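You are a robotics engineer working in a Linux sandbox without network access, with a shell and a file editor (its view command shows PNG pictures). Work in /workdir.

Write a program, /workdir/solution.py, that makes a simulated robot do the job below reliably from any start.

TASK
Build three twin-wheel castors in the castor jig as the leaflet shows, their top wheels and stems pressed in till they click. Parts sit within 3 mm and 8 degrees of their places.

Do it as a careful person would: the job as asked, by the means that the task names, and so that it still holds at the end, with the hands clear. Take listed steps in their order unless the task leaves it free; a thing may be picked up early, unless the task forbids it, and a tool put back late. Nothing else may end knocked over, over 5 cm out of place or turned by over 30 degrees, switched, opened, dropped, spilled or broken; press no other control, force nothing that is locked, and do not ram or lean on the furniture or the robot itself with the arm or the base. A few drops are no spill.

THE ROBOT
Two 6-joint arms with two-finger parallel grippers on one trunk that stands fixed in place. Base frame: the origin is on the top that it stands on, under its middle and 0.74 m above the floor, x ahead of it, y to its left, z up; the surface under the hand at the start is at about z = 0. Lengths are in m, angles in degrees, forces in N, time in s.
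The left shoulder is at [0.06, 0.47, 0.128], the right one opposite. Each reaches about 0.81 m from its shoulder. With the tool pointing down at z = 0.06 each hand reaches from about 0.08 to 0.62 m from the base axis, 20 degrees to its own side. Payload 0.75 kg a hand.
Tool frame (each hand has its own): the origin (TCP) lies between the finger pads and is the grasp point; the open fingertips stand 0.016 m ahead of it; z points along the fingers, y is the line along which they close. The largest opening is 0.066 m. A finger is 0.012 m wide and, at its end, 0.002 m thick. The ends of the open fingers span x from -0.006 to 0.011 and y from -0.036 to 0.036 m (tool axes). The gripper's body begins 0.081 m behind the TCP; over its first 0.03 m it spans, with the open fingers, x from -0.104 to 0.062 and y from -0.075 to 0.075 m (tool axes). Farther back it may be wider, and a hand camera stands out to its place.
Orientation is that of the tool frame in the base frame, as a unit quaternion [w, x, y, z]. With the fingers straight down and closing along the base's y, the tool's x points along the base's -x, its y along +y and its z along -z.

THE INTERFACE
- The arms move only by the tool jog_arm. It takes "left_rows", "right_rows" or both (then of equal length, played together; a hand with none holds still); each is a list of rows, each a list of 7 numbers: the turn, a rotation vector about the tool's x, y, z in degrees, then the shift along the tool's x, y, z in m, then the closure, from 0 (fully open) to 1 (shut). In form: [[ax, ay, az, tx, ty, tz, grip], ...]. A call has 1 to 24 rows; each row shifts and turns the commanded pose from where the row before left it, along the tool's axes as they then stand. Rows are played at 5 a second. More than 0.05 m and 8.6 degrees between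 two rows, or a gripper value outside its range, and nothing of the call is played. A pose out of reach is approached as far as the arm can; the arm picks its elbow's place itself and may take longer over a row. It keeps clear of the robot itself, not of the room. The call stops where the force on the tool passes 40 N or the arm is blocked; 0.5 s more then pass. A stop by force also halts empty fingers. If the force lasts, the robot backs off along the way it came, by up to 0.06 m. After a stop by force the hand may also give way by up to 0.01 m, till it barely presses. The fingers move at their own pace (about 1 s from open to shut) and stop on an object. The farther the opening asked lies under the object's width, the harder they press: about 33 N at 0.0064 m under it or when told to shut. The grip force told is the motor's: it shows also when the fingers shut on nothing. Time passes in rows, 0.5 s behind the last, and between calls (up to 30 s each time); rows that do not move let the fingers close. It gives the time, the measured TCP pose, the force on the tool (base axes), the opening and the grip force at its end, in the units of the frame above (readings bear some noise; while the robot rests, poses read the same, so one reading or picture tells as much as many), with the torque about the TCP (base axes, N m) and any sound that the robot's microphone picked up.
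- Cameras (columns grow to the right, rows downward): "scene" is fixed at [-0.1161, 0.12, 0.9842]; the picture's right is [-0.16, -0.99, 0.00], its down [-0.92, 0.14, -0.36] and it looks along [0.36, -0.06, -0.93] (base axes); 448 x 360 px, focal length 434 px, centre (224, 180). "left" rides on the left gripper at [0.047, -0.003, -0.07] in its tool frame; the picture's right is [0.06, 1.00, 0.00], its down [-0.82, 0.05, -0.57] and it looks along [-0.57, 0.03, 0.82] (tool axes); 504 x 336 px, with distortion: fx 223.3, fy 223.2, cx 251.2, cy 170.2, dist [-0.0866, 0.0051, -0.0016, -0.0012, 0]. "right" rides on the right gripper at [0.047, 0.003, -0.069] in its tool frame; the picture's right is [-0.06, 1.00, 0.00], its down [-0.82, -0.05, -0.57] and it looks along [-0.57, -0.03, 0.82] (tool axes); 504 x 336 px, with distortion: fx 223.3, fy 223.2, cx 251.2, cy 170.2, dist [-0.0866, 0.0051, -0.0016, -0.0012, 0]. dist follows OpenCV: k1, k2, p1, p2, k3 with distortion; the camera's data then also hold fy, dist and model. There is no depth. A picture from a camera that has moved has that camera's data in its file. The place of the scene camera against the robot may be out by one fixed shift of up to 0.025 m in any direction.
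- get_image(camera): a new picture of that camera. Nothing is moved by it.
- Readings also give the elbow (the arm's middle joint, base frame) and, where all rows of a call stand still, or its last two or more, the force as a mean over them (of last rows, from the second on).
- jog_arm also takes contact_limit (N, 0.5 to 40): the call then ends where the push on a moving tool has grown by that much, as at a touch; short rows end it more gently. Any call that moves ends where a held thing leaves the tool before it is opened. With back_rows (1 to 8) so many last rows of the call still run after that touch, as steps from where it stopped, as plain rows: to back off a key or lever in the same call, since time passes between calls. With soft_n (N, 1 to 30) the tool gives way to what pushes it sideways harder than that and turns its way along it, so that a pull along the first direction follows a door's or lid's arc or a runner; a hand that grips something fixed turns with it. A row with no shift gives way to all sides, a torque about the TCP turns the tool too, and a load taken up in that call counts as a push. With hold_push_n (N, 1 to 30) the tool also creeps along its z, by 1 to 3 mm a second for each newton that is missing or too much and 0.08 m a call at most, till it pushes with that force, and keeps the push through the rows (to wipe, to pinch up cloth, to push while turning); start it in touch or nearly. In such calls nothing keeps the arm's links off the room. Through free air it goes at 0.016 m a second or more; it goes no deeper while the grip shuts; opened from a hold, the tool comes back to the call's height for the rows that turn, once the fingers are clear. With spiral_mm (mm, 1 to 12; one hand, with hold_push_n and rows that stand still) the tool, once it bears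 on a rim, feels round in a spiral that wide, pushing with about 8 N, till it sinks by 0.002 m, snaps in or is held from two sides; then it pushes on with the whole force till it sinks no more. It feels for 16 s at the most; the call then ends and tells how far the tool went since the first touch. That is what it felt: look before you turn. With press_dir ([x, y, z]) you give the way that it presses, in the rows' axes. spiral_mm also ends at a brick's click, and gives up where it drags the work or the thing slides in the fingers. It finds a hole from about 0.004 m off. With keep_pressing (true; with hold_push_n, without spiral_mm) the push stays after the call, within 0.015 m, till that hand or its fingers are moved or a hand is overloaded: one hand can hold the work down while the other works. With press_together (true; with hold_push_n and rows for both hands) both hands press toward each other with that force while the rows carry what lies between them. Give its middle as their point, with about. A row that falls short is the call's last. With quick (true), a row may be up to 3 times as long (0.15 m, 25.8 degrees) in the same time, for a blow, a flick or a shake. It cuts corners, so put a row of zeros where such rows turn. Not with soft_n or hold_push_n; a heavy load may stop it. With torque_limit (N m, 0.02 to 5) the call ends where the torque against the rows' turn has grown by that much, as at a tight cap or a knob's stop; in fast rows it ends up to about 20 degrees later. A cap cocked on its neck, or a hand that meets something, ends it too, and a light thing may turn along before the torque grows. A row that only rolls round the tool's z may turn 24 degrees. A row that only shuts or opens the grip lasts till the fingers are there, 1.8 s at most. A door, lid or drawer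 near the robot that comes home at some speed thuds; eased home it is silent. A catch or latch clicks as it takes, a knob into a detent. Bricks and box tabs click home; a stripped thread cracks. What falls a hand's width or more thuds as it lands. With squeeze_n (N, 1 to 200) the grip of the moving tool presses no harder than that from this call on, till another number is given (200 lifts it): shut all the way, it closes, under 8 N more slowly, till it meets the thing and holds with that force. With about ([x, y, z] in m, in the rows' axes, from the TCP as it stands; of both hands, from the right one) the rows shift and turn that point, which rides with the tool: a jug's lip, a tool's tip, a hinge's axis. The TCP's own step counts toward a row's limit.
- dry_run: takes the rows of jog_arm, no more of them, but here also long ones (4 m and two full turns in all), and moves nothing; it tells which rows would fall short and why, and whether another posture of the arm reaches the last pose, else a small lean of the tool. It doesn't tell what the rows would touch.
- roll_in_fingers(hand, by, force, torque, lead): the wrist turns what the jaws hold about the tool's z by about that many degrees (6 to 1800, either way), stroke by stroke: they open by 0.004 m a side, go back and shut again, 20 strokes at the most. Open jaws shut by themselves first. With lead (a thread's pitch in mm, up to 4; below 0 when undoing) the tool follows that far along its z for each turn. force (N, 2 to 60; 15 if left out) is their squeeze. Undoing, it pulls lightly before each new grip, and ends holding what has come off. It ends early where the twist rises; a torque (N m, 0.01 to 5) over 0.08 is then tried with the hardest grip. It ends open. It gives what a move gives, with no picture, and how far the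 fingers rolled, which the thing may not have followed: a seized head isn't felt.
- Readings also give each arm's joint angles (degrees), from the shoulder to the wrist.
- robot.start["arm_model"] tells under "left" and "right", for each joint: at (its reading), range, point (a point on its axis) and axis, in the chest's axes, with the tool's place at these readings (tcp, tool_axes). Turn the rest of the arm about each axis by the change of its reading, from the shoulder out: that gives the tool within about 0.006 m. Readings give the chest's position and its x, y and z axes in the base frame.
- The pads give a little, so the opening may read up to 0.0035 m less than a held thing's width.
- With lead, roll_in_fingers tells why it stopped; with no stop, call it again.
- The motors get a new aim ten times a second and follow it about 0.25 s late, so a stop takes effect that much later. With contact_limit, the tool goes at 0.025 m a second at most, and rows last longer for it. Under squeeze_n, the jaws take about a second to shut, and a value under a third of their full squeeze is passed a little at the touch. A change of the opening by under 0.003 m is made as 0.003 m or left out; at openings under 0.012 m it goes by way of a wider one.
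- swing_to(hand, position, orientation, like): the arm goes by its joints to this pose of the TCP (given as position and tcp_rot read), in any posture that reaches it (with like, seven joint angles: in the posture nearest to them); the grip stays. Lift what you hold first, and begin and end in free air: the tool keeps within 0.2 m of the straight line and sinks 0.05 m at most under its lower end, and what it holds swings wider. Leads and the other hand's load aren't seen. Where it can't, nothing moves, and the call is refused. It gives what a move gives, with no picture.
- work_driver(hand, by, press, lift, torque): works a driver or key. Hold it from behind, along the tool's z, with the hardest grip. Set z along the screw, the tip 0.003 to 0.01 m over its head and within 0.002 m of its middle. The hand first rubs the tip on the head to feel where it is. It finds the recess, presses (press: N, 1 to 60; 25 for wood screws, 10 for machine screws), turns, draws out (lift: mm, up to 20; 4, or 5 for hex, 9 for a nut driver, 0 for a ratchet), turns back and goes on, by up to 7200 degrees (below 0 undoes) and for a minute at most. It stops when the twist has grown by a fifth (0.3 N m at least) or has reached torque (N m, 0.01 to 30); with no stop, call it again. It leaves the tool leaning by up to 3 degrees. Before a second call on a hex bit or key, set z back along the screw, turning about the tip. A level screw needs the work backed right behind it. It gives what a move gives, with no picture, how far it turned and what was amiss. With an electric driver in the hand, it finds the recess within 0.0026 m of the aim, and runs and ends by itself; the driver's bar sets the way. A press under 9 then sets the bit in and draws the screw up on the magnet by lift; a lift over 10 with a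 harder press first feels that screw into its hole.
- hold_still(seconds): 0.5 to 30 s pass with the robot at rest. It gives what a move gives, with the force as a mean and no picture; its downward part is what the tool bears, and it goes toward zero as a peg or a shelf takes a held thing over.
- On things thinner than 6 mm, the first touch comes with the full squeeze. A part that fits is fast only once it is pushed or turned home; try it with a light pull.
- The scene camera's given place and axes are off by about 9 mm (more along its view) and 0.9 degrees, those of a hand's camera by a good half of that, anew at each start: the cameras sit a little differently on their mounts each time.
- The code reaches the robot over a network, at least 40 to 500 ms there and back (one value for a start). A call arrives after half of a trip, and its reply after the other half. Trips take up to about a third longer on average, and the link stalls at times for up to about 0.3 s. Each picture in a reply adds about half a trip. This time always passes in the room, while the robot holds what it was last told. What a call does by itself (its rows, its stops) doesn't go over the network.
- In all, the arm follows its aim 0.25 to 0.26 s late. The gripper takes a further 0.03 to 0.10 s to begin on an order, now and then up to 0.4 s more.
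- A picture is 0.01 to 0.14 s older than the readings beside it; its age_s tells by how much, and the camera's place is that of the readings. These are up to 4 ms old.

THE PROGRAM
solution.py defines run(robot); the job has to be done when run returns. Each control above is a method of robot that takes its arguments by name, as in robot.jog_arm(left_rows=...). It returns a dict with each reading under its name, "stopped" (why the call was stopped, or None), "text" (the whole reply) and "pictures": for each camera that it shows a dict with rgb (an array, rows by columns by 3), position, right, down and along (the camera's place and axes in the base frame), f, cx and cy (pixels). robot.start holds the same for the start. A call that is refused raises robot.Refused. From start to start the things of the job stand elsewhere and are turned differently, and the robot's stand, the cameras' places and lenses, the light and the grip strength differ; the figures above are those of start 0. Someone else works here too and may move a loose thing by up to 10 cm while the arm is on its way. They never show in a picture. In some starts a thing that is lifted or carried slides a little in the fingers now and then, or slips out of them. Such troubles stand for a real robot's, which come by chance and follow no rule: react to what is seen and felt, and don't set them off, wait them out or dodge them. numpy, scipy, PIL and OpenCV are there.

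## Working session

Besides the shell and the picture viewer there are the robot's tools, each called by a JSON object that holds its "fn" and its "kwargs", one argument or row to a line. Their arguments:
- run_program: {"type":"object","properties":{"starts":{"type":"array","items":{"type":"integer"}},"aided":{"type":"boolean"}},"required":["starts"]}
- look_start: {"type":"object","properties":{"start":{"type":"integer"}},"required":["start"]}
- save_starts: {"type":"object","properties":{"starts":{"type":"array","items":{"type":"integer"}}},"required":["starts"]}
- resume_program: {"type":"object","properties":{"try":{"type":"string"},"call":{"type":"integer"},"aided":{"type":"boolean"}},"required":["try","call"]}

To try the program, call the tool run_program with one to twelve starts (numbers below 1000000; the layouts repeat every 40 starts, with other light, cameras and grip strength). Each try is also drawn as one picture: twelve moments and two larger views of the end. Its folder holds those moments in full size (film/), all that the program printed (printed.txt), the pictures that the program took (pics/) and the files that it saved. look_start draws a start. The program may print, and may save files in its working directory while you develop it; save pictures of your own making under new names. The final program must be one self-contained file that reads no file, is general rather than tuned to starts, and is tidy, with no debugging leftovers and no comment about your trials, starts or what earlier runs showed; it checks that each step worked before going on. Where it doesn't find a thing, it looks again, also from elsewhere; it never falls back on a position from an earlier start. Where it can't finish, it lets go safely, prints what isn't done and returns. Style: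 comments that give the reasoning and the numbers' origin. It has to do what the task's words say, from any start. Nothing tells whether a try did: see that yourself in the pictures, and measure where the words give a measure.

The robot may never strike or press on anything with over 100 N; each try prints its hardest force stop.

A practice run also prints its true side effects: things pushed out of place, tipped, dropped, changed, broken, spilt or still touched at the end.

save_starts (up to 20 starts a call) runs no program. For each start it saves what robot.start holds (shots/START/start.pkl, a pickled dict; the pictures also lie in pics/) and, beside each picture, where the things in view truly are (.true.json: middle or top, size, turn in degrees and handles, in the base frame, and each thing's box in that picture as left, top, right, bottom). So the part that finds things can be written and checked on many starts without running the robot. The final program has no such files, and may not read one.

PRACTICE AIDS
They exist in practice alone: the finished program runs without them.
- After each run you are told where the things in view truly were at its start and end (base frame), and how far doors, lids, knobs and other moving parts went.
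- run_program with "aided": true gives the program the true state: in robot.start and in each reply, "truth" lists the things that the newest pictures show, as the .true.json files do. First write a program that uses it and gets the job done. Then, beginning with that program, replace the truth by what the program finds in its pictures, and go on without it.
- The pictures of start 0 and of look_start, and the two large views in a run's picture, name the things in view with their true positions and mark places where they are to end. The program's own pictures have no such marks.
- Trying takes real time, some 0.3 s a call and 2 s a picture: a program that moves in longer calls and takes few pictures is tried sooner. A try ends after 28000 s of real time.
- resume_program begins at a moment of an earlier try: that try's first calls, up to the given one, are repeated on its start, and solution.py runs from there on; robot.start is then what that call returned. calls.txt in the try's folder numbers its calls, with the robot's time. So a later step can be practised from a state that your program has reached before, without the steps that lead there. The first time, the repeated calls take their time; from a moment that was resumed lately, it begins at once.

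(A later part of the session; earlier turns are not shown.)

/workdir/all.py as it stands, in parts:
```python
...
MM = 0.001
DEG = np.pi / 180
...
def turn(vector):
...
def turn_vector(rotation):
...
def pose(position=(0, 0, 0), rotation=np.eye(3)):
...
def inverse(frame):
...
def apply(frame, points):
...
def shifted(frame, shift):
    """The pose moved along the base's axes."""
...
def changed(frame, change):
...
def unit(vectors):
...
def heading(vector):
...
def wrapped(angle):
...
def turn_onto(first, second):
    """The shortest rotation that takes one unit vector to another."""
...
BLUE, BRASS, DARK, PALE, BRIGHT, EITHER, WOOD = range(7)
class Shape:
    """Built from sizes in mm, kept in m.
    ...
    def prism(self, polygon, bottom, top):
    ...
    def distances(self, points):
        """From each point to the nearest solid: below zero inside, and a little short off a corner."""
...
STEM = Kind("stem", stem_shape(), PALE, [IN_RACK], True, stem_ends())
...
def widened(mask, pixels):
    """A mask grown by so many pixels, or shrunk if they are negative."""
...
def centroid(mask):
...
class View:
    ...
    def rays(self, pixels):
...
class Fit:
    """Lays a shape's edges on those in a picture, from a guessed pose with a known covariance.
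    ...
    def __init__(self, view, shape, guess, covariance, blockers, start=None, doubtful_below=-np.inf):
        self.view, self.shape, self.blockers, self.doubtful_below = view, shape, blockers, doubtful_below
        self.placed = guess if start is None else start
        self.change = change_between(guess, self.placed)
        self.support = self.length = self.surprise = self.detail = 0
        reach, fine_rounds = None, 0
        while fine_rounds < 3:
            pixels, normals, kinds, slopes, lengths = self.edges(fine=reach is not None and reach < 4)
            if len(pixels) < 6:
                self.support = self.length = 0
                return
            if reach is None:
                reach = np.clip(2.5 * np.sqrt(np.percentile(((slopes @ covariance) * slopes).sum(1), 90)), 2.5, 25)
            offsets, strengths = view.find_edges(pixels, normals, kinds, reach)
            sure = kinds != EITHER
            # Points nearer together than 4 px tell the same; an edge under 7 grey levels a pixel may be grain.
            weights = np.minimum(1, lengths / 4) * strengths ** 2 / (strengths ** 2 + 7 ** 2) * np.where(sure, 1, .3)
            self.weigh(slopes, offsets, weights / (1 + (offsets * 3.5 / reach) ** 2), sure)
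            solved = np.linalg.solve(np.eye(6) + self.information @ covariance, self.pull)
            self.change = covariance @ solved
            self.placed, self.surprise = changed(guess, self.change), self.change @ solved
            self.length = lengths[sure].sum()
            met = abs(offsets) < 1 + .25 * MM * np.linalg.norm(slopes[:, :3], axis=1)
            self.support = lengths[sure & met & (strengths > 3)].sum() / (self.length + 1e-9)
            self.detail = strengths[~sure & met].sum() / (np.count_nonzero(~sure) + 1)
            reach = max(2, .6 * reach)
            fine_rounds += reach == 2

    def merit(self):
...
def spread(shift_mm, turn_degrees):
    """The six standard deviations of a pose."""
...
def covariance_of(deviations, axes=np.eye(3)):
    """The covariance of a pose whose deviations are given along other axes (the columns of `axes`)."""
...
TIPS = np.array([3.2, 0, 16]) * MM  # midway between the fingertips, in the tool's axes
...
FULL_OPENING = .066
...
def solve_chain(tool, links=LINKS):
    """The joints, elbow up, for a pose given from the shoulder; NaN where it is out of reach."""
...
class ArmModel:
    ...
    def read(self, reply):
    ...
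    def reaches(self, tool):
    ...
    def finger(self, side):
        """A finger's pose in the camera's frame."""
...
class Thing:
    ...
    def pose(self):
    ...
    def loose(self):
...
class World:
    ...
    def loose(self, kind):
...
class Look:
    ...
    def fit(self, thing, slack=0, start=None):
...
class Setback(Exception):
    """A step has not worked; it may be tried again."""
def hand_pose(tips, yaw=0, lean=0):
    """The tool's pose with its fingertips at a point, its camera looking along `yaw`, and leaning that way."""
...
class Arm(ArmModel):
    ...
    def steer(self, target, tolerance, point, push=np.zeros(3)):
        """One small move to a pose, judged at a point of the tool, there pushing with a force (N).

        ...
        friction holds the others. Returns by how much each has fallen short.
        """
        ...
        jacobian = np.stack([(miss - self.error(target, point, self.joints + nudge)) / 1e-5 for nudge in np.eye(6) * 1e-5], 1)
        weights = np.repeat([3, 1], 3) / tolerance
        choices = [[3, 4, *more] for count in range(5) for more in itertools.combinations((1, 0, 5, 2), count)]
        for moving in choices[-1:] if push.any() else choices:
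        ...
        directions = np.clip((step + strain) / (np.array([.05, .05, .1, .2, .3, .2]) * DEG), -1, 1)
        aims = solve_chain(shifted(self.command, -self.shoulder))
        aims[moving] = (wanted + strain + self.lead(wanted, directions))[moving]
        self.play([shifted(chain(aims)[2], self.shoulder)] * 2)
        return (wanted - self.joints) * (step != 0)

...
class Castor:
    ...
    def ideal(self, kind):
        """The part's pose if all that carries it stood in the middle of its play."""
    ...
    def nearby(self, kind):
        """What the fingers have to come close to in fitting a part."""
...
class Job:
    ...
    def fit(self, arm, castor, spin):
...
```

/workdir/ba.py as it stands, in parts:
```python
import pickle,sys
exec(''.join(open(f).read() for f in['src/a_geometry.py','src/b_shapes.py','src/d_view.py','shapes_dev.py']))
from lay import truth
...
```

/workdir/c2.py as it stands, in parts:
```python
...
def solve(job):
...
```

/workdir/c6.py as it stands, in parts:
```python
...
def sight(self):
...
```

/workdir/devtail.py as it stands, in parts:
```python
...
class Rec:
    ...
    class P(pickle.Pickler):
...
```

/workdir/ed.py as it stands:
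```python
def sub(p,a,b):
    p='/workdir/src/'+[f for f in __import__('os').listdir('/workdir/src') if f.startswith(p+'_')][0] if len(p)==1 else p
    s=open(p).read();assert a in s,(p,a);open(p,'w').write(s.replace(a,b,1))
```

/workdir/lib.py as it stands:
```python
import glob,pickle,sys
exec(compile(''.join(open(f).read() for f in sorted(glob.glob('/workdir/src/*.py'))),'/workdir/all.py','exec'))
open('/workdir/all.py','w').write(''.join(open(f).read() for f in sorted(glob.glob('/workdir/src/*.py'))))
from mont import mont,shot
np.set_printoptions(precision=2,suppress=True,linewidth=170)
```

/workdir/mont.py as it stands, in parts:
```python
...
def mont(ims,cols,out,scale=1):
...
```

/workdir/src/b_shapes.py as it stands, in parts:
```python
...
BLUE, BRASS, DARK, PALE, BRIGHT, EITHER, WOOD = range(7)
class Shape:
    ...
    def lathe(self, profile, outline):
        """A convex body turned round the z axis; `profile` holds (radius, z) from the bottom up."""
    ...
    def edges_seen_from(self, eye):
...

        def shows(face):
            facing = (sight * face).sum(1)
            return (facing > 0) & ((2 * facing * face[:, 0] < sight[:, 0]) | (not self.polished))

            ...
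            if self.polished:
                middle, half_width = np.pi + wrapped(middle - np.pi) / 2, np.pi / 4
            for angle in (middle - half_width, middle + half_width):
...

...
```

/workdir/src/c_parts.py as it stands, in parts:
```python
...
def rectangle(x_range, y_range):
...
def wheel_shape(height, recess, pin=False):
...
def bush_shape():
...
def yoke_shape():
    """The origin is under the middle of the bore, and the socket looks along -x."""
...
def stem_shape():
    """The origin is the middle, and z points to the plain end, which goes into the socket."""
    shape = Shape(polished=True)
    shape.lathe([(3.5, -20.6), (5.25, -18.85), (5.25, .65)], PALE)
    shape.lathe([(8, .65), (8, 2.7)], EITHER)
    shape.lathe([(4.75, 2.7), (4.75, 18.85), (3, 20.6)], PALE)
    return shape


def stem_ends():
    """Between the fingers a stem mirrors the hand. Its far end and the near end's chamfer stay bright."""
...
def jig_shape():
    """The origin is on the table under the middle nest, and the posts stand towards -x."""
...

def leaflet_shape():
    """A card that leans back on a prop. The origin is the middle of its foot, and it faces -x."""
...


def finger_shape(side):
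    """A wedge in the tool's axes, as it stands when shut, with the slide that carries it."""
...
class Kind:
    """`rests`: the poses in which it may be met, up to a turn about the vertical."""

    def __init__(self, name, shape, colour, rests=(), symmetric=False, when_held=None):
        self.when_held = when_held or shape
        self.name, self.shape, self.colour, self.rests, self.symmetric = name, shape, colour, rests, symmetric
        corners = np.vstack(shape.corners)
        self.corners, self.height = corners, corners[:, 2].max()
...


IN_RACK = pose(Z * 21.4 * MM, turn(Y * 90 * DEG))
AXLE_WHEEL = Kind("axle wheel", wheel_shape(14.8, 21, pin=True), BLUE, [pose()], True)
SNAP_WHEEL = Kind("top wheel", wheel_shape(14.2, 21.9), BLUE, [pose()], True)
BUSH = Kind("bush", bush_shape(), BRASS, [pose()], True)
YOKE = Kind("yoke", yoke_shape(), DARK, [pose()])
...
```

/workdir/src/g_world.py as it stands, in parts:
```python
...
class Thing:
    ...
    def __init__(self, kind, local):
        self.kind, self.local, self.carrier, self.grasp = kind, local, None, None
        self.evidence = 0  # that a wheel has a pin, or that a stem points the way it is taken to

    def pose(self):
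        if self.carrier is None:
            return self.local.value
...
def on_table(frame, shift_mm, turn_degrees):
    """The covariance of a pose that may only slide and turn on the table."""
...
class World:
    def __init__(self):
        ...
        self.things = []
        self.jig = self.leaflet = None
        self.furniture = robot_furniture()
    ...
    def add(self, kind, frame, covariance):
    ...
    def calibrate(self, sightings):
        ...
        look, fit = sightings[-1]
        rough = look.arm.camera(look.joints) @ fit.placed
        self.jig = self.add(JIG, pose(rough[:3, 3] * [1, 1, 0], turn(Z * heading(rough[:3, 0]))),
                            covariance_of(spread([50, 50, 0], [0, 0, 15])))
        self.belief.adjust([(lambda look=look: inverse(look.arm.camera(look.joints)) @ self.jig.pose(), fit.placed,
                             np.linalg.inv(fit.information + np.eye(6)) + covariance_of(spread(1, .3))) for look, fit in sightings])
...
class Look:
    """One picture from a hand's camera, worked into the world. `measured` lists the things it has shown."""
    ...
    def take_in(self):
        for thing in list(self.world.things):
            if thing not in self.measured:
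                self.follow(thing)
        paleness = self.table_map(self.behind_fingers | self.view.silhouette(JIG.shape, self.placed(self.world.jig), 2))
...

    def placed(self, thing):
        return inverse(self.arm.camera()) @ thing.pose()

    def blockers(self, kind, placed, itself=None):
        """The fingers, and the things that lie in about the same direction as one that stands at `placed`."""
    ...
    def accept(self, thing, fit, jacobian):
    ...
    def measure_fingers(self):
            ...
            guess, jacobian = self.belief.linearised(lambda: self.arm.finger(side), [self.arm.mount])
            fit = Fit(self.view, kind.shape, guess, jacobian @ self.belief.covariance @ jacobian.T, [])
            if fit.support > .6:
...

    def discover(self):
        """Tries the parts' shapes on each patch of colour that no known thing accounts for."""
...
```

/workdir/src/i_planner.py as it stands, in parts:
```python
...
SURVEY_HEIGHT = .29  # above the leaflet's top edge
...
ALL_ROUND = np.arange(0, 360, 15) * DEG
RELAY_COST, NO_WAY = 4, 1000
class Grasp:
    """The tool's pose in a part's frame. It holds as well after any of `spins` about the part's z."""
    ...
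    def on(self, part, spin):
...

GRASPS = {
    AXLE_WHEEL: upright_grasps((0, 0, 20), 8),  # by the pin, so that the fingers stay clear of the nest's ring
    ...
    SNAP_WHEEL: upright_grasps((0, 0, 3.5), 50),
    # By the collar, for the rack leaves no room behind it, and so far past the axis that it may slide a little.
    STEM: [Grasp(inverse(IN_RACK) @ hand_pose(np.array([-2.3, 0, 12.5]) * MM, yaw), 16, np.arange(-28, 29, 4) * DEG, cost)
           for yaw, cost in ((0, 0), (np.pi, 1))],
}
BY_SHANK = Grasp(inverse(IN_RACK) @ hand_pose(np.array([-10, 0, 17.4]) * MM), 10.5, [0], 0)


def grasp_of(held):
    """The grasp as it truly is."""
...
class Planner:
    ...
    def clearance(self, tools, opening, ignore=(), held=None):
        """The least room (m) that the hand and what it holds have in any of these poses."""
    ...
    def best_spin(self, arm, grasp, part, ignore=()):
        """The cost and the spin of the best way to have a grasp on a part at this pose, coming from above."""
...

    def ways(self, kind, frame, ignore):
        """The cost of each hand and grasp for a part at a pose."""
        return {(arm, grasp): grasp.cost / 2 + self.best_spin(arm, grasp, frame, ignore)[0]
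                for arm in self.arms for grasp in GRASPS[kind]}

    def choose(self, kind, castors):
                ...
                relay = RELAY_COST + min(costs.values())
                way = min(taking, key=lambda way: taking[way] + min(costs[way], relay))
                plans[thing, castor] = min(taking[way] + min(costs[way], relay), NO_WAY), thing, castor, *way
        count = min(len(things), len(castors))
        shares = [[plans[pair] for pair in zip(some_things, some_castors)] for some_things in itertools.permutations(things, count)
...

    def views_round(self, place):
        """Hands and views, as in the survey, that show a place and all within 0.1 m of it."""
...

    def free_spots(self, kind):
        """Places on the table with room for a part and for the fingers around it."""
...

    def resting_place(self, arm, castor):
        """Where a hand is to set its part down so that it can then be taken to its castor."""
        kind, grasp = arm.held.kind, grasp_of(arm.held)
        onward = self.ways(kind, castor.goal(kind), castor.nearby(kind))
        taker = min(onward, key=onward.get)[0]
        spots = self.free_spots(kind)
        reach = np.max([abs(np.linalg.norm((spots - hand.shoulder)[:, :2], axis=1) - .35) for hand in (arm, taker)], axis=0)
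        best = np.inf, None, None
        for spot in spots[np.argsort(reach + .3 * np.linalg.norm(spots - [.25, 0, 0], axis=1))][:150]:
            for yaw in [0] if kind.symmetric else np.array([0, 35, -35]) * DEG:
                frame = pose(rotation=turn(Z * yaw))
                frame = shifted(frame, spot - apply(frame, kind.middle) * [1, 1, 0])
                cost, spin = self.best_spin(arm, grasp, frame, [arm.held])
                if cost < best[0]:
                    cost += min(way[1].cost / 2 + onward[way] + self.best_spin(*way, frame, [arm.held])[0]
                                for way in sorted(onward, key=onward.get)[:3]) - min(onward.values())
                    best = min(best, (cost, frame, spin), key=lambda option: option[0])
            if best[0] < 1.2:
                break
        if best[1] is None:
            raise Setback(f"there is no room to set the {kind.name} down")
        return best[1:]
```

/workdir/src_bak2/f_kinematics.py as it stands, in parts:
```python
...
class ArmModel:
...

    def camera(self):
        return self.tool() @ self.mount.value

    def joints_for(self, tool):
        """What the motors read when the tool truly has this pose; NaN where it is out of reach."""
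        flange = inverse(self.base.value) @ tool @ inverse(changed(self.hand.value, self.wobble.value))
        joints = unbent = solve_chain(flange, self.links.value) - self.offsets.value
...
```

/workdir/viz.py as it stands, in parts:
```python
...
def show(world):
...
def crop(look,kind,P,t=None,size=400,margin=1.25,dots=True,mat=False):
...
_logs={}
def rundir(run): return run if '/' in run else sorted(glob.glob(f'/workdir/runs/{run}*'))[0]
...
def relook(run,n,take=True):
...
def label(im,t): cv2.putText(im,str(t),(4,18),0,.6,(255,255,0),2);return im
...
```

View /workdir/v/a.png

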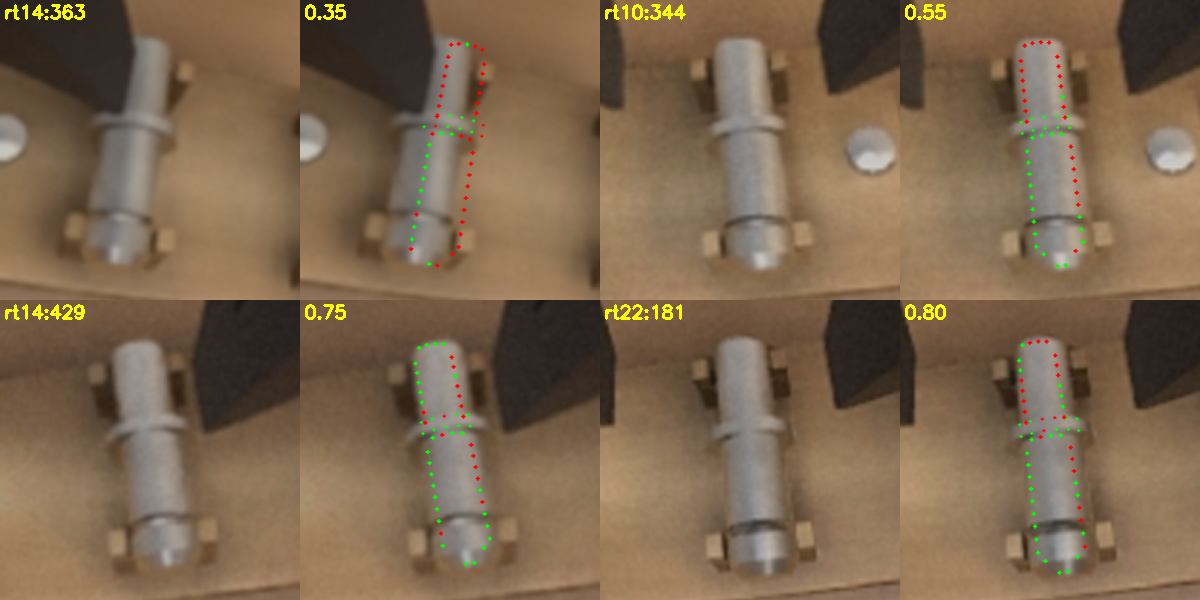

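```bash
cd /workdir && cat > v4.py <<'E'
from viz import *
from viz import _logs
data=[]
for run in '023_start1 023_start9 023_start5 023_start10 024_start3 024_start11 024_start12 024_start13 024_start16 024_start21'.split():
    L=[l for l in open(rundir(run)+'/printed.txt').read().split('\n') if l and not l.startswith('    ')]
    ns=[int(l.split()[1]) for i,l in enumerate(L) if l.startswith('  look') and L[i-1].startswith('== plan stem')]+[int(l.split()[1]) for l in L if l.startswith('  look') and ' st st' in l][:1]
    for n in ns:
        lk=relook(run,n)
        for t in lk.world.loose(STEM):
            f=lk.fit(t)[0]
            if f.length>50: data.append((lk.view,f.placed,f.blockers,run,n))
    _logs.clear()
pickle.dump(data,open('stemfits.pkl','wb'));print(len(data))
E
python v4.py; cat > v5.py <<'E'
from viz import *
import lib
data=pickle.load(open('stemfits.pkl','rb'))
src=open('src/b_shapes.py').read()
def trial(hw,lim,e0,e1):
    g=dict(vars(lib));exec(src.replace('np.pi / 4','%f'%(hw*DEG)).replace('< sight[:, 0])','< sight[:, 0]+%f)'%lim),g)
    s=g['Shape'](polished=True)
    s.lathe([(3.5, -20.6-e0), (5.25, -18.85-e0), (5.25, .65)], PALE);s.lathe([(8, .65), (8, 2.7)], EITHER);s.lathe([(4.75, 2.7), (4.75, 18.85+e1), (3, 20.6+e1)], PALE)
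    r=[]
    for v,P,b,*_ in data:
        f=Fit(v,s,P,covariance_of(spread([.1,1,1],[2,.1,.1])),b);r.append((f.support,np.linalg.norm(P[:3,3]),f.detail,*f.change[:3]/MM))
    r=np.array(r);n=r[:,1]<.2
    print(hw,lim,e0,e1,np.percentile(r[n,0],[0,10,50]).round(2),np.percentile(r[~n,0],[0,10,50]).round(2),r[n,2:].mean(0).round(2))
for a in eval(sys.argv[1]): trial(*a)
E
python v5.py "[(45,0,0,0),(52,0,0,0),(58,0,0,0),(65,0,0,0),(58,.4,0,0),(58,0,.4,.4),(58,.4,.4,.4),(58,.4,0,.4),(58,.4,.4,.8)]"
```

```text
70
45 0 0 0 [0.4  0.7  0.83] [0.37 0.43 0.81] [12.6  -0.01 -0.02 -0.02]
52 0 0 0 [0.38 0.78 0.87] [0.37 0.45 0.71] [12.55 -0.01 -0.    0.02]
58 0 0 0 [0.42 0.75 0.89] [0.37 0.43 0.67] [12.45 -0.01  0.05  0.04]
65 0 0 0 [0.43 0.65 0.79] [0.36 0.44 0.67] [12.38 -0.01  0.12  0.05]
58 0.4 0 0 [0.42 0.8  0.88] [0.39 0.44 0.7 ] [12.52 -0.01  0.05 -0.01]
58 0 0.4 0.4 [0.42 0.79 0.88] [0.38 0.43 0.67] [12.57 -0.01  0.05  0.1 ]
58 0.4 0.4 0.4 [0.38 0.8  0.89] [0.39 0.44 0.72] [12.59 -0.01  0.05  0.06]
58 0.4 0 0.4 [0.42 0.79 0.89] [0.39 0.44 0.7 ] [12.48 -0.01  0.04 -0.06]
58 0.4 0.4 0.8 [0.4  0.8  0.88] [0.39 0.44 0.71] [12.55 -0.    0.05  0.02]
```

```bash
cd /workdir && python - <<'E'
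from ed import sub
sub('b',"np.pi + wrapped(middle - np.pi) / 2, np.pi / 4","np.pi + wrapped(middle - np.pi) / 2, 52 * DEG")
sub('b',"< sight[:, 0]) |","< sight[:, 0] + .25) |")
sub('b',"mirror the room above, which lies along its -x.","mirror the room, from its -x down to 14 degrees under the horizon.")
E
cat > v6.py <<'E'
from viz import *
data=pickle.load(open('stemfits.pkl','rb'));ims=[]
class L: pass
r=[(Fit(v,STEM.shape,P,covariance_of(spread([.1,1,1],[2,.1,.1])),b),v,b,run,n) for v,P,b,run,n in data]
for f,v,b,run,n in sorted(r,key=lambda x:x[0].support)[:10]:
    lk=L();lk.view=v;lk.blockers=lambda *a:b
    ims.append(label(crop(lk,STEM,f.placed,None,240),'%.2f %s %d'%(f.support,run[-2:],n)))
mont(ims,5,'/workdir/v/a.png')
E
python v6.py
```

```text
(no output)
```

View /workdir/v/a.png

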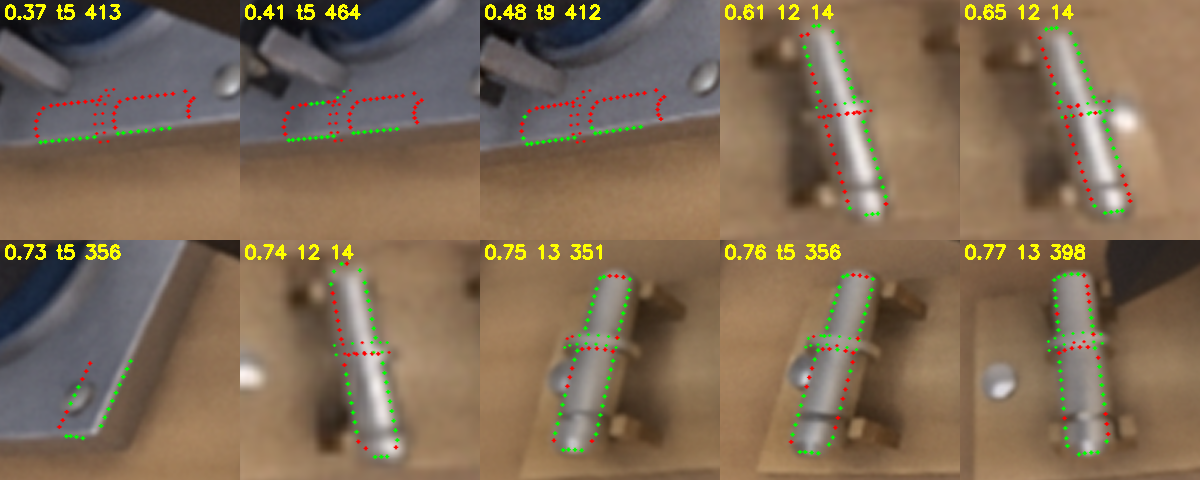

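```bash
cd /workdir && cp -r src src_bak3 && python - <<'E'
from ed import sub
# --- parts
sub('c',"(5.25, -18.85), (5.25, .65)], PALE)","(5.25, -18.85), (5.25, 1.7)], PALE)")
sub('c',"[(4.75, 2.7), (4.75, 18.85)","[(4.75, 1.7), (4.75, 18.85)")
sub('c','''def leaflet_shape():''','''def cradle_shape():
    """A stem's share of the wooden rack. It has the table's colour, so it is placed by its stem, not measured."""
    shape = Shape()
    shape.prism(rectangle((-25, 25), (-35, 35)), 0, 5)
    for x_range in ((-17, -13.5), (13.5, 17)):
        shape.prism(rectangle(x_range, (-9, 9)), 0, 22.5)
    return shape


def leaflet_shape():''')
sub('c','''    """`rests`: the poses in which it may be met, up to a turn about the vertical."""

    def __init__(self, name, shape, colour, rests=(), symmetric=False, when_held=None):
        self.when_held = when_held or shape
        self.name, self.shape, self.colour, self.rests, self.symmetric = name, shape, colour, rests, symmetric
''','''    """A part lies ready in the pose `rest`, up to a turn about the vertical. Fallen, its axis may have any of `tilts`."""

    def __init__(self, name, shape, colour=None, rest=None, tilts=(0, 20, 40), symmetric=True, when_held=None):
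        self.name, self.shape, self.colour, self.symmetric = name, shape, colour, symmetric
        self.rest, self.tilts, self.when_held = rest, np.array(tilts) * DEG, when_held or shape
''')
s=open('src/c_parts.py').read();i=s.index('IN_RACK =')
s=s[:i].rstrip('\n')+'''

    def placed(self, middle, rotation):
        return pose(middle - rotation @ self.middle, rotation)

    def attitudes(self):
        """Rotations that cover the ways in which a fallen part may lie, some 20 degrees apart."""
        for tilt in self.tilts:
            for way in np.linspace(0, 2 * np.pi, int(17 * np.sin(tilt)) + 1, endpoint=False):
                for spin in [0] if self.symmetric else np.arange(0, 360, 20) * DEG:
                    yield turn(Z * way) @ turn(Y * tilt) @ turn(Z * spin)


IN_RACK = pose(Z * 21.4 * MM, turn(Y * 90 * DEG))
OFF_RACK = pose(Z * 7.8 * MM, turn(Y * 83 * DEG))  # a stem on the table rests on its collar and its tail
AXLE_WHEEL = Kind("axle wheel", wheel_shape(14.8, 21, pin=True), BLUE, pose())
SNAP_WHEEL = Kind("top wheel", wheel_shape(14.2, 21.9), BLUE, pose())
BUSH = Kind("bush", bush_shape(), BRASS, pose(), range(0, 181, 30))
YOKE = Kind("yoke", yoke_shape(), DARK, pose(), symmetric=False)
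STEM = Kind("stem", stem_shape(), PALE, IN_RACK, (60, 85, 110), when_held=stem_ends())
JIG = Kind("jig", jig_shape())
CRADLE = Kind("cradle", cradle_shape())
LEAFLET = Kind("leaflet", leaflet_shape())
FINGERS = {side: finger_shape(side) for side in (-1, 1)}
'''
open('src/c_parts.py','w').write(s)
E
grep -n "rests\|FINGERS" src/*.py viz.py t7.py
```

```text
src/c_parts.py:161:OFF_RACK = pose(Z * 7.8 * MM, turn(Y * 83 * DEG))  # a stem on the table rests on its collar and its tail
src/c_parts.py:170:FINGERS = {side: finger_shape(side) for side in (-1, 1)}
src/g_world.py:32:        return self.carrier is None and bool(self.kind.rests)
src/g_world.py:137:        self.fingers = [(kind.shape, arm.finger(side)) for side, kind in FINGERS.items()]
src/g_world.py:198:        if thing.kind.rests and not self.view.contains(self.view.pixels(apply(self.placed(thing), thing.kind.middle)), 0):
src/g_world.py:203:        if thing.kind.rests and (fit.support < .8 or fit.surprise > 12):
src/g_world.py:242:        for side, kind in FINGERS.items():
src/g_world.py:301:        for rest in kind.rests:
viz.py:4:    items=[(t.kind,look.placed(t),t) for t in look.world.things]+[(k,look.arm.finger(s),None) for s,k in FINGERS.items()]
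t7.py:13:        k=K[t['name']];f=pose(rotation=turn(Z*(t['yaw']+90)*DEG))@(k.rests[0] if k.rests else pose())
```

```bash
cd /workdir && python - <<'E'
from ed import sub
sub('c','''    """A part lies ready in the pose `rest`, up to a turn about the vertical. Fallen, its axis may have any of `tilts`."""

    def __init__(self, name, shape, colour=None, rest=None, tilts''','''    """A part's `rests` are the poses in which it lies ready, up to a turn about the vertical: first as it
    is laid out, last as it is set down. If it has fallen, its axis may have any of `tilts`."""

    def __init__(self, name, shape, colour=None, rests=(), tilts''')
sub('c',"self.rest, self.tilts, self.when_held = rest,","self.rests, self.tilts, self.when_held = rests,")
s=open('src/c_parts.py').read()
s=s.replace('BLUE, pose())','BLUE, [pose()])').replace('BRASS, pose(),','BRASS, [pose()],').replace('DARK, pose(),','DARK, [pose()],').replace('PALE, IN_RACK,','PALE, [IN_RACK, OFF_RACK],')
open('src/c_parts.py','w').write(s)
sub('c','''    def attitudes(self):''','''    def rest_near(self, frame):
        """The rest that a measured pose stands for, or None if the part lies askew or on something else."""
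        for rest in self.rests:
            axis = 2 if rest[2, 2] < .5 else 0
            middle = np.r_[apply(frame, self.middle)[:2], apply(rest, self.middle)[2]]
            level = self.placed(middle, turn(Z * heading(frame[:3, axis])) @ rest[:3, :3])
            if self.agree(frame, level, 3 * MM, 12 * DEG):
                return level
        return None

    def agree(self, first, second, distance, angle):
        between = turn_onto(first[:3, 2], second[:3, 2]) if self.symmetric else first[:3, :3].T @ second[:3, :3]
        return (np.linalg.norm(apply(first, self.middle) - apply(second, self.middle)) < distance
                and np.linalg.norm(turn_vector(between)) < angle and first[:3, 2] @ second[:3, 2] > 0)

    def attitudes(self):''')

# --- world
sub('g','''the way it is taken to
''','''the way it is taken to
        self.doubtful = True  # it wants a close look before it is taken
        self.askew = False  # it wants setting down and taking anew before it is fitted
''')
sub('g',"rough = look.arm.camera(look.joints) @","rough = look.camera() @")
sub('g',"(lambda look=look: inverse(look.arm.camera(look.joints)) @ self.jig.pose(), fit.placed,","(lambda look=look: look.placed(self.jig), fit.placed,")
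sub('g',"[(kind.shape, arm.finger(side)) for side, kind in FINGERS.items()]","[(shape, arm.finger(side)) for side, shape in FINGERS.items()]")
sub('g',"for side, kind in FINGERS.items():","for side, shape in FINGERS.items():")
sub('g',"Fit(self.view, kind.shape, guess, jacobian @","Fit(self.view, shape, guess, jacobian @")
sub('g','''            if thing not in self.measured:
''','''            if thing.kind is not CRADLE and thing is not self.world.examined:
''')
sub('g',"self.jig = self.leaflet = None","self.jig = self.leaflet = self.examined = None")
sub('g','''    def placed(self, thing):
        return inverse(self.arm.camera()) @ thing.pose()
''','''    def camera(self):
        return self.arm.camera(self.joints)

    def placed(self, thing):
        return inverse(self.camera()) @ thing.pose()
''')
s=open('src/g_world.py').read().replace('self.arm.camera()','self.camera()')
s=s[:s.index('    def discover(self):')]+'''    def patches(self, kind, itself=None):
        """The patches that may be parts of a kind, by their colour, size and place, and that no other thing accounts for."""
        hidden, eye = self.behind_fingers.copy(), self.camera()[:3, 3]
        for thing in self.world.things:
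            if thing is not itself and thing.kind is not CRADLE and (thing.kind is not JIG or kind is STEM):  # both are steel
                hidden |= self.view.silhouette(thing.kind.shape, self.placed(thing), 2)
        _, labels, stats, _ = cv2.connectedComponentsWithStats(np.uint8((self.view.materials == kind.colour) & ~hidden))
        patches = [Patch(self, kind, labels == label, hidden) for label in 1 + np.flatnonzero(stats[1:, cv2.CC_STAT_AREA] > 25)]
        return [patch for patch in patches if .45 < patch.size / kind.radius < 2.5
                and np.linalg.norm(patch.place - eye) < 1.9 * eye[2] and self.world.furniture.distances(patch.place[None]) > -3 * MM]

    def discover(self):
        """Tries the parts' shapes, as they are laid out, on each patch that has the table all round it."""
        for kind in (SNAP_WHEEL, BUSH, YOKE, STEM):
            for patch in self.patches(kind):
                if patch.borders_on(WOOD) > .45 and patch.borders_on(kind.colour) < .3:
                    self.try_patch(kind, patch)

    def try_patch(self, kind, patch):
        height, guesses, trials = apply(kind.rests[0], kind.middle)[2], [], []
        place = patch.under(patch.mask, height)
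        for angle in np.arange(0, 360, 15) * DEG if kind in (YOKE, STEM) else [0]:
            frame = kind.placed(place, turn(Z * angle) @ kind.rests[0][:3, :3])
            guesses.append(shifted(frame, place - patch.under(patch.silhouette(frame), height)))
        for frame in sorted(guesses, key=patch.overlap)[-3:]:
            fit = patch.fit(frame, on_table(frame, 3, 8) + covariance_of(spread(.5, .3)))
            overlap = patch.overlap(self.camera() @ fit.placed)
            if fit.support > .7 and fit.length > 20 and overlap > .5:
                trials.append((fit.support + overlap, frame, fit.placed))
        if trials:
            _, frame, placed = max(trials, key=lambda trial: trial[0])
            thing = self.world.add(kind, frame, on_table(frame, 6, 15))
            self.accept(thing, *self.fit(thing, start=placed))


class Patch:
    """Pixels of a kind's colour in one Look. `hidden` marks where the rest of the part could not show."""

    def __init__(self, look, kind, mask, hidden):
        self.look, self.view, self.camera, self.kind, self.hidden = look, look.view, look.camera(), kind, hidden
        hull = cv2.convexHull(cv2.findNonZero(np.uint8(mask)))
        self.mask = mask if kind is YOKE else (cv2.fillConvexPoly(np.uint8(mask), hull, 1) > 0) & ~hidden
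        self.place = self.under(self.mask, 10 * MM)
        self.size = self.mask.sum() ** .5 * apply(inverse(self.camera), self.place)[2] / self.view.focal[0]

    def ray(self, mask):
        return unit(self.camera[:3, :3] @ self.view.rays(centroid(mask)))

    def under(self, mask, height):
        ray = self.ray(mask)
        return self.camera[:3, 3] + ray * (height - self.camera[2, 3]) / min(ray[2], -.05)

    def borders_on(self, material):
        border = self.view.materials[widened(self.mask, 4) & ~widened(self.mask, 1)]
        return (border == material).sum() / (len(border) + 1)

    def silhouette(self, frame):
        return self.view.silhouette(self.kind.shape, inverse(self.camera) @ frame)

    def overlap(self, frame):
        shown = self.silhouette(frame)
        return (shown & self.mask).sum() / ((shown | self.mask).sum() - .8 * (shown & self.hidden).sum())

    def fit(self, frame, covariance):
        guess = inverse(self.camera) @ frame
        return Fit(self.view, self.kind.shape, guess, covariance, self.look.blockers(self.kind, guess, self.look.world.examined))


def free_pose(thing, looks):
    """A part's pose from several sides, whichever way up it lies and on whatever; None if no pose explains them."""
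    kind, patches = thing.kind, []
    for look in looks:
        near = [patch for patch in look.patches(kind, thing)
                if np.linalg.norm(np.cross(patch.ray(patch.mask), thing.middle() - patch.camera[:3, 3])) < .035]
        patches += sorted(near, key=lambda patch: patch.size)[-1:]
    if not patches:
        return None
    # The point nearest to all lines of sight, held a little by the believed place in case they are parallel.
    pulls = [(np.eye(3) - np.outer(*[patch.ray(patch.mask)] * 2), patch.camera[:3, 3]) for patch in patches]
    pulls.append((np.eye(3) / 30, thing.middle()))
    middle = np.linalg.solve(sum(weight for weight, _ in pulls), sum(weight @ point for weight, point in pulls))

    def overlap(frame):
        return np.mean([patch.overlap(frame) for patch in patches])

    def refined(frame, covariance):
        fits = [patch.fit(frame, covariance) for patch in patches]
        information, pull = np.linalg.inv(covariance), 0
        for fit in fits:  # each camera's own place is uncertain by about 0.6 mm
            damping = np.linalg.inv(np.eye(6) + fit.information @ covariance_of(spread(.6, 0)))
            information, pull = information + damping @ fit.information, pull + damping @ fit.pull
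        frame = changed(frame, np.linalg.solve(information, pull))
        return np.mean([fit.merit() + fit.detail / 100 for fit in fits]) + overlap(frame) / 2, frame

    frames = sorted((kind.placed(place, rotation) for place in (middle, thing.middle()) for rotation in kind.attitudes()), key=overlap)
    for count, deviations in ((80, spread(4, 12)), (20, spread(1.5, 5)), (6, spread(.8, 2))):
        merits, frames = zip(*sorted((refined(frame, covariance_of(deviations)) for frame in [*frames[-count:], thing.pose()]),
                                     key=lambda trial: trial[0]))
    return frames[-1] if merits[-1] > .85 else None
'''
open('src/g_world.py','w').write(s)
sub('d',"self.support = self.length = self.surprise = self.detail = 0\n","self.support = self.length = self.surprise = self.detail = 0\n        self.information, self.pull = np.zeros((6, 6)), np.zeros(6)\n")

# --- arm
sub('h','''        weights = np.repeat([3, 1], 3) / tolerance
''','''        if (abs(miss) > spread(20, 20)).any():
            raise Setback(f"the {self.side} hand is far from where it should be")
        weights = np.repeat([3, 1], 3) / tolerance
''')
sub('h','''        aims = solve_chain(shifted(self.command, -self.shoulder))
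''','''        aims = solve_chain(shifted(self.command, -self.shoulder))
        aims = np.where(np.isfinite(aims), aims, self.joints)
''')

# --- planner
sub('i','''    # By the collar, for the rack leaves no room behind it, and so far past the axis that it may slide a little.
    STEM: [Grasp(inverse(IN_RACK) @ hand_pose(np.array([-2.3, 0, 12.5]) * MM, yaw), 16, np.arange(-28, 29, 4) * DEG, cost)
           for yaw, cost in ((0, 0), (np.pi, 1))],
}
BY_SHANK = Grasp(inverse(IN_RACK) @ hand_pose(np.array([-10, 0, 17.4]) * MM), 10.5, [0], 0)
''','''    # Best by the collar, for the rack leaves no room behind it, and so far past the axis that it may slide a little.
    STEM: [stem_grasp(along, past, width, cost + yaw / 2, yaw) for yaw in (0, np.pi)
           for along, past, width, cost in ((-2.3, 8.9, 16, 0), (-1, 5, 16, 3), (-10, 3.5, 10.5, 6))],
}
BY_SHANK = stem_grasp(-10, 4, 10.5, 0)
# A bush that has toppled is taken with the hand leaning one way, and set down with it leaning the other.
RIGHTING = {BUSH: [Grasp(hand_pose(BUSH.middle, 0, lean * DEG) @ pose(Z * 2.5 * MM), 14, ALL_ROUND, abs(lean) / 10)
                   for lean in (-50, 60, 90, 120, 150)]}
''')
sub('i','''GRASPS = {''','''def stem_grasp(along, past, width, cost, yaw=0):
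    tool = inverse(pose(rotation=IN_RACK[:3, :3])) @ hand_pose(np.array([along, 0, -past]) * MM, yaw)
    return Grasp(tool, width, np.arange(-28, 29, 4) * DEG, cost)


GRASPS = {''')
sub('i','''    def ways(self, kind, frame, ignore):
        """The cost of each hand and grasp for a part at a pose."""
        return {(arm, grasp): grasp.cost / 2 + self.best_spin(arm, grasp, frame, ignore)[0]
                for arm in self.arms for grasp in GRASPS[kind]}
''','''    def ways(self, kind, frame, ignore):
        """The cost of each hand and grasp for a part at a pose."""
        grasps = RIGHTING[kind] if kind in RIGHTING and frame[2, 2] < .7 else GRASPS[kind]
        return {(arm, grasp): grasp.cost / 2 + self.best_spin(arm, grasp, frame, ignore)[0] for arm in self.arms for grasp in grasps}
''')
sub('i','''                way = min(taking, key=lambda way: taking[way] + min(costs[way], relay))
                plans[thing, castor] = min(taking[way] + min(costs[way], relay), NO_WAY), thing, castor, *way
''','''                totals = {way: taking[way] + min(costs.get(way, relay), relay) for way in taking}
                way = min(totals, key=totals.get)
                plans[thing, castor] = min(totals[way], NO_WAY), thing, castor, *way
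''')
s=open('src/i_planner.py').read();a=s.index('    def views_round');b=s.index('    def free_spots')
s=s[:a]+'''    def views(self, place, row, heights, yaws):
        """Hands and poses in which a place shows at a row of the picture (in focal lengths from its middle)."""
        arms = sorted(self.arms, key=lambda arm: np.linalg.norm(place - arm.shoulder))
        for height, arm, lean, yaw in itertools.product(heights, arms, (0, 18, -18), yaws):
            tool = hand_pose(Z * height, yaw * DEG, lean * DEG)
            camera = tool @ arm.mount.value
            ray = camera[:3, :3] @ [0, row, 1]
            tool = shifted(tool, (place - camera[:3, 3] + ray * (camera[2, 3] - place[2]) / ray[2]) * [1, 1, 0])
            if arm.reaches(tool) and self.clearance([tool, shifted(tool, Z * .03)], FULL_OPENING) > .012:
                yield arm, tool

    def views_round(self, place):
        """Strips across a place, as the fingers leave them in view, that show all within 0.1 m of it."""
        views = [next(self.views(place, -.53, [SURVEY_HEIGHT], (yaw, yaw + 180)), None) for yaw in (0, 90, 45, 135)]
        return list(filter(None, views))

    def close_views(self, place):
        """Between the open fingers, from four sides."""
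        heights = np.r_[max(.05, place[2] + .035) + np.array([0, .03, .08]), SURVEY_HEIGHT]
        views = [next(self.views(place, -.12, heights, yaw + np.array([0, 30, -30])), None) for yaw in (0, 90, 180, 270)]
        return list(filter(None, views))

'''+s[b:]
a=s.index('    def resting_place')
s=s[:a]+'''    def resting_place(self, arm, castor):
        """Where a hand is to set its part down so that it can then be taken to its castor: its rest, and its pose at release.

        The hand can lean by 30 degrees one way and 42 the other. A bush stands up by itself from a tilt of 40.
        """
        kind, grasp = arm.held.kind, grasp_of(arm.held)
        up = (kind.rests[-1] @ grasp.tool)[2]
        lean = np.arctan2(-up[0], -up[2])
        tilt = pose(kind.middle, turn(grasp.tool[:3, 1] * (lean - np.clip(lean, -30 * DEG, 42 * DEG)))) @ pose(-kind.middle)
        grasp.tool = tilt @ grasp.tool
        onward = self.ways(kind, castor.ideal(kind), castor.nearby(kind))
        taker = min(onward, key=onward.get)[0]
        spots = self.free_spots(kind)
        reach = np.max([abs(np.linalg.norm((spots - hand.shoulder)[:, :2], axis=1) - .35) for hand in (arm, taker)], axis=0)
        best = np.inf, None, None
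        for spot in spots[np.argsort(reach + .3 * np.linalg.norm(spots - [.25, 0, 0], axis=1))][:150]:
            for yaw in np.array([0, 35, -35]) * DEG if kind in (YOKE, STEM) else [0]:
                rest = pose(rotation=turn(Z * yaw)) @ kind.rests[-1]
                rest = shifted(rest, spot - apply(rest, kind.middle) * [1, 1, 0])
                cost, spin = self.best_spin(arm, grasp, shifted(rest, Z * 3 * MM), [arm.held])
                if cost < best[0]:
                    cost += min(way[1].cost / 2 + onward[way] + self.best_spin(*way, rest, [arm.held])[0]
                                for way in sorted(onward, key=onward.get)[:5]) - min(onward.values())
                    best = min(best, (cost, rest, spin), key=lambda option: option[0])
            if best[0] < 1.2:
                break
        _, rest, spin = best
        if rest is None:
            raise Setback(f"there is no room to set the {kind.name} down")
        release = rest @ pose(rotation=turn(Z * spin)) @ tilt
        lowest = min(apply(release, kind.corners)[:, 2].min(), apply(grasp.on(rest, spin), TIPS)[2] - MM)
        return rest, shifted(release, -Z * lowest)
'''
open('src/i_planner.py','w').write(s)
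E
```

```text
(no output)
```

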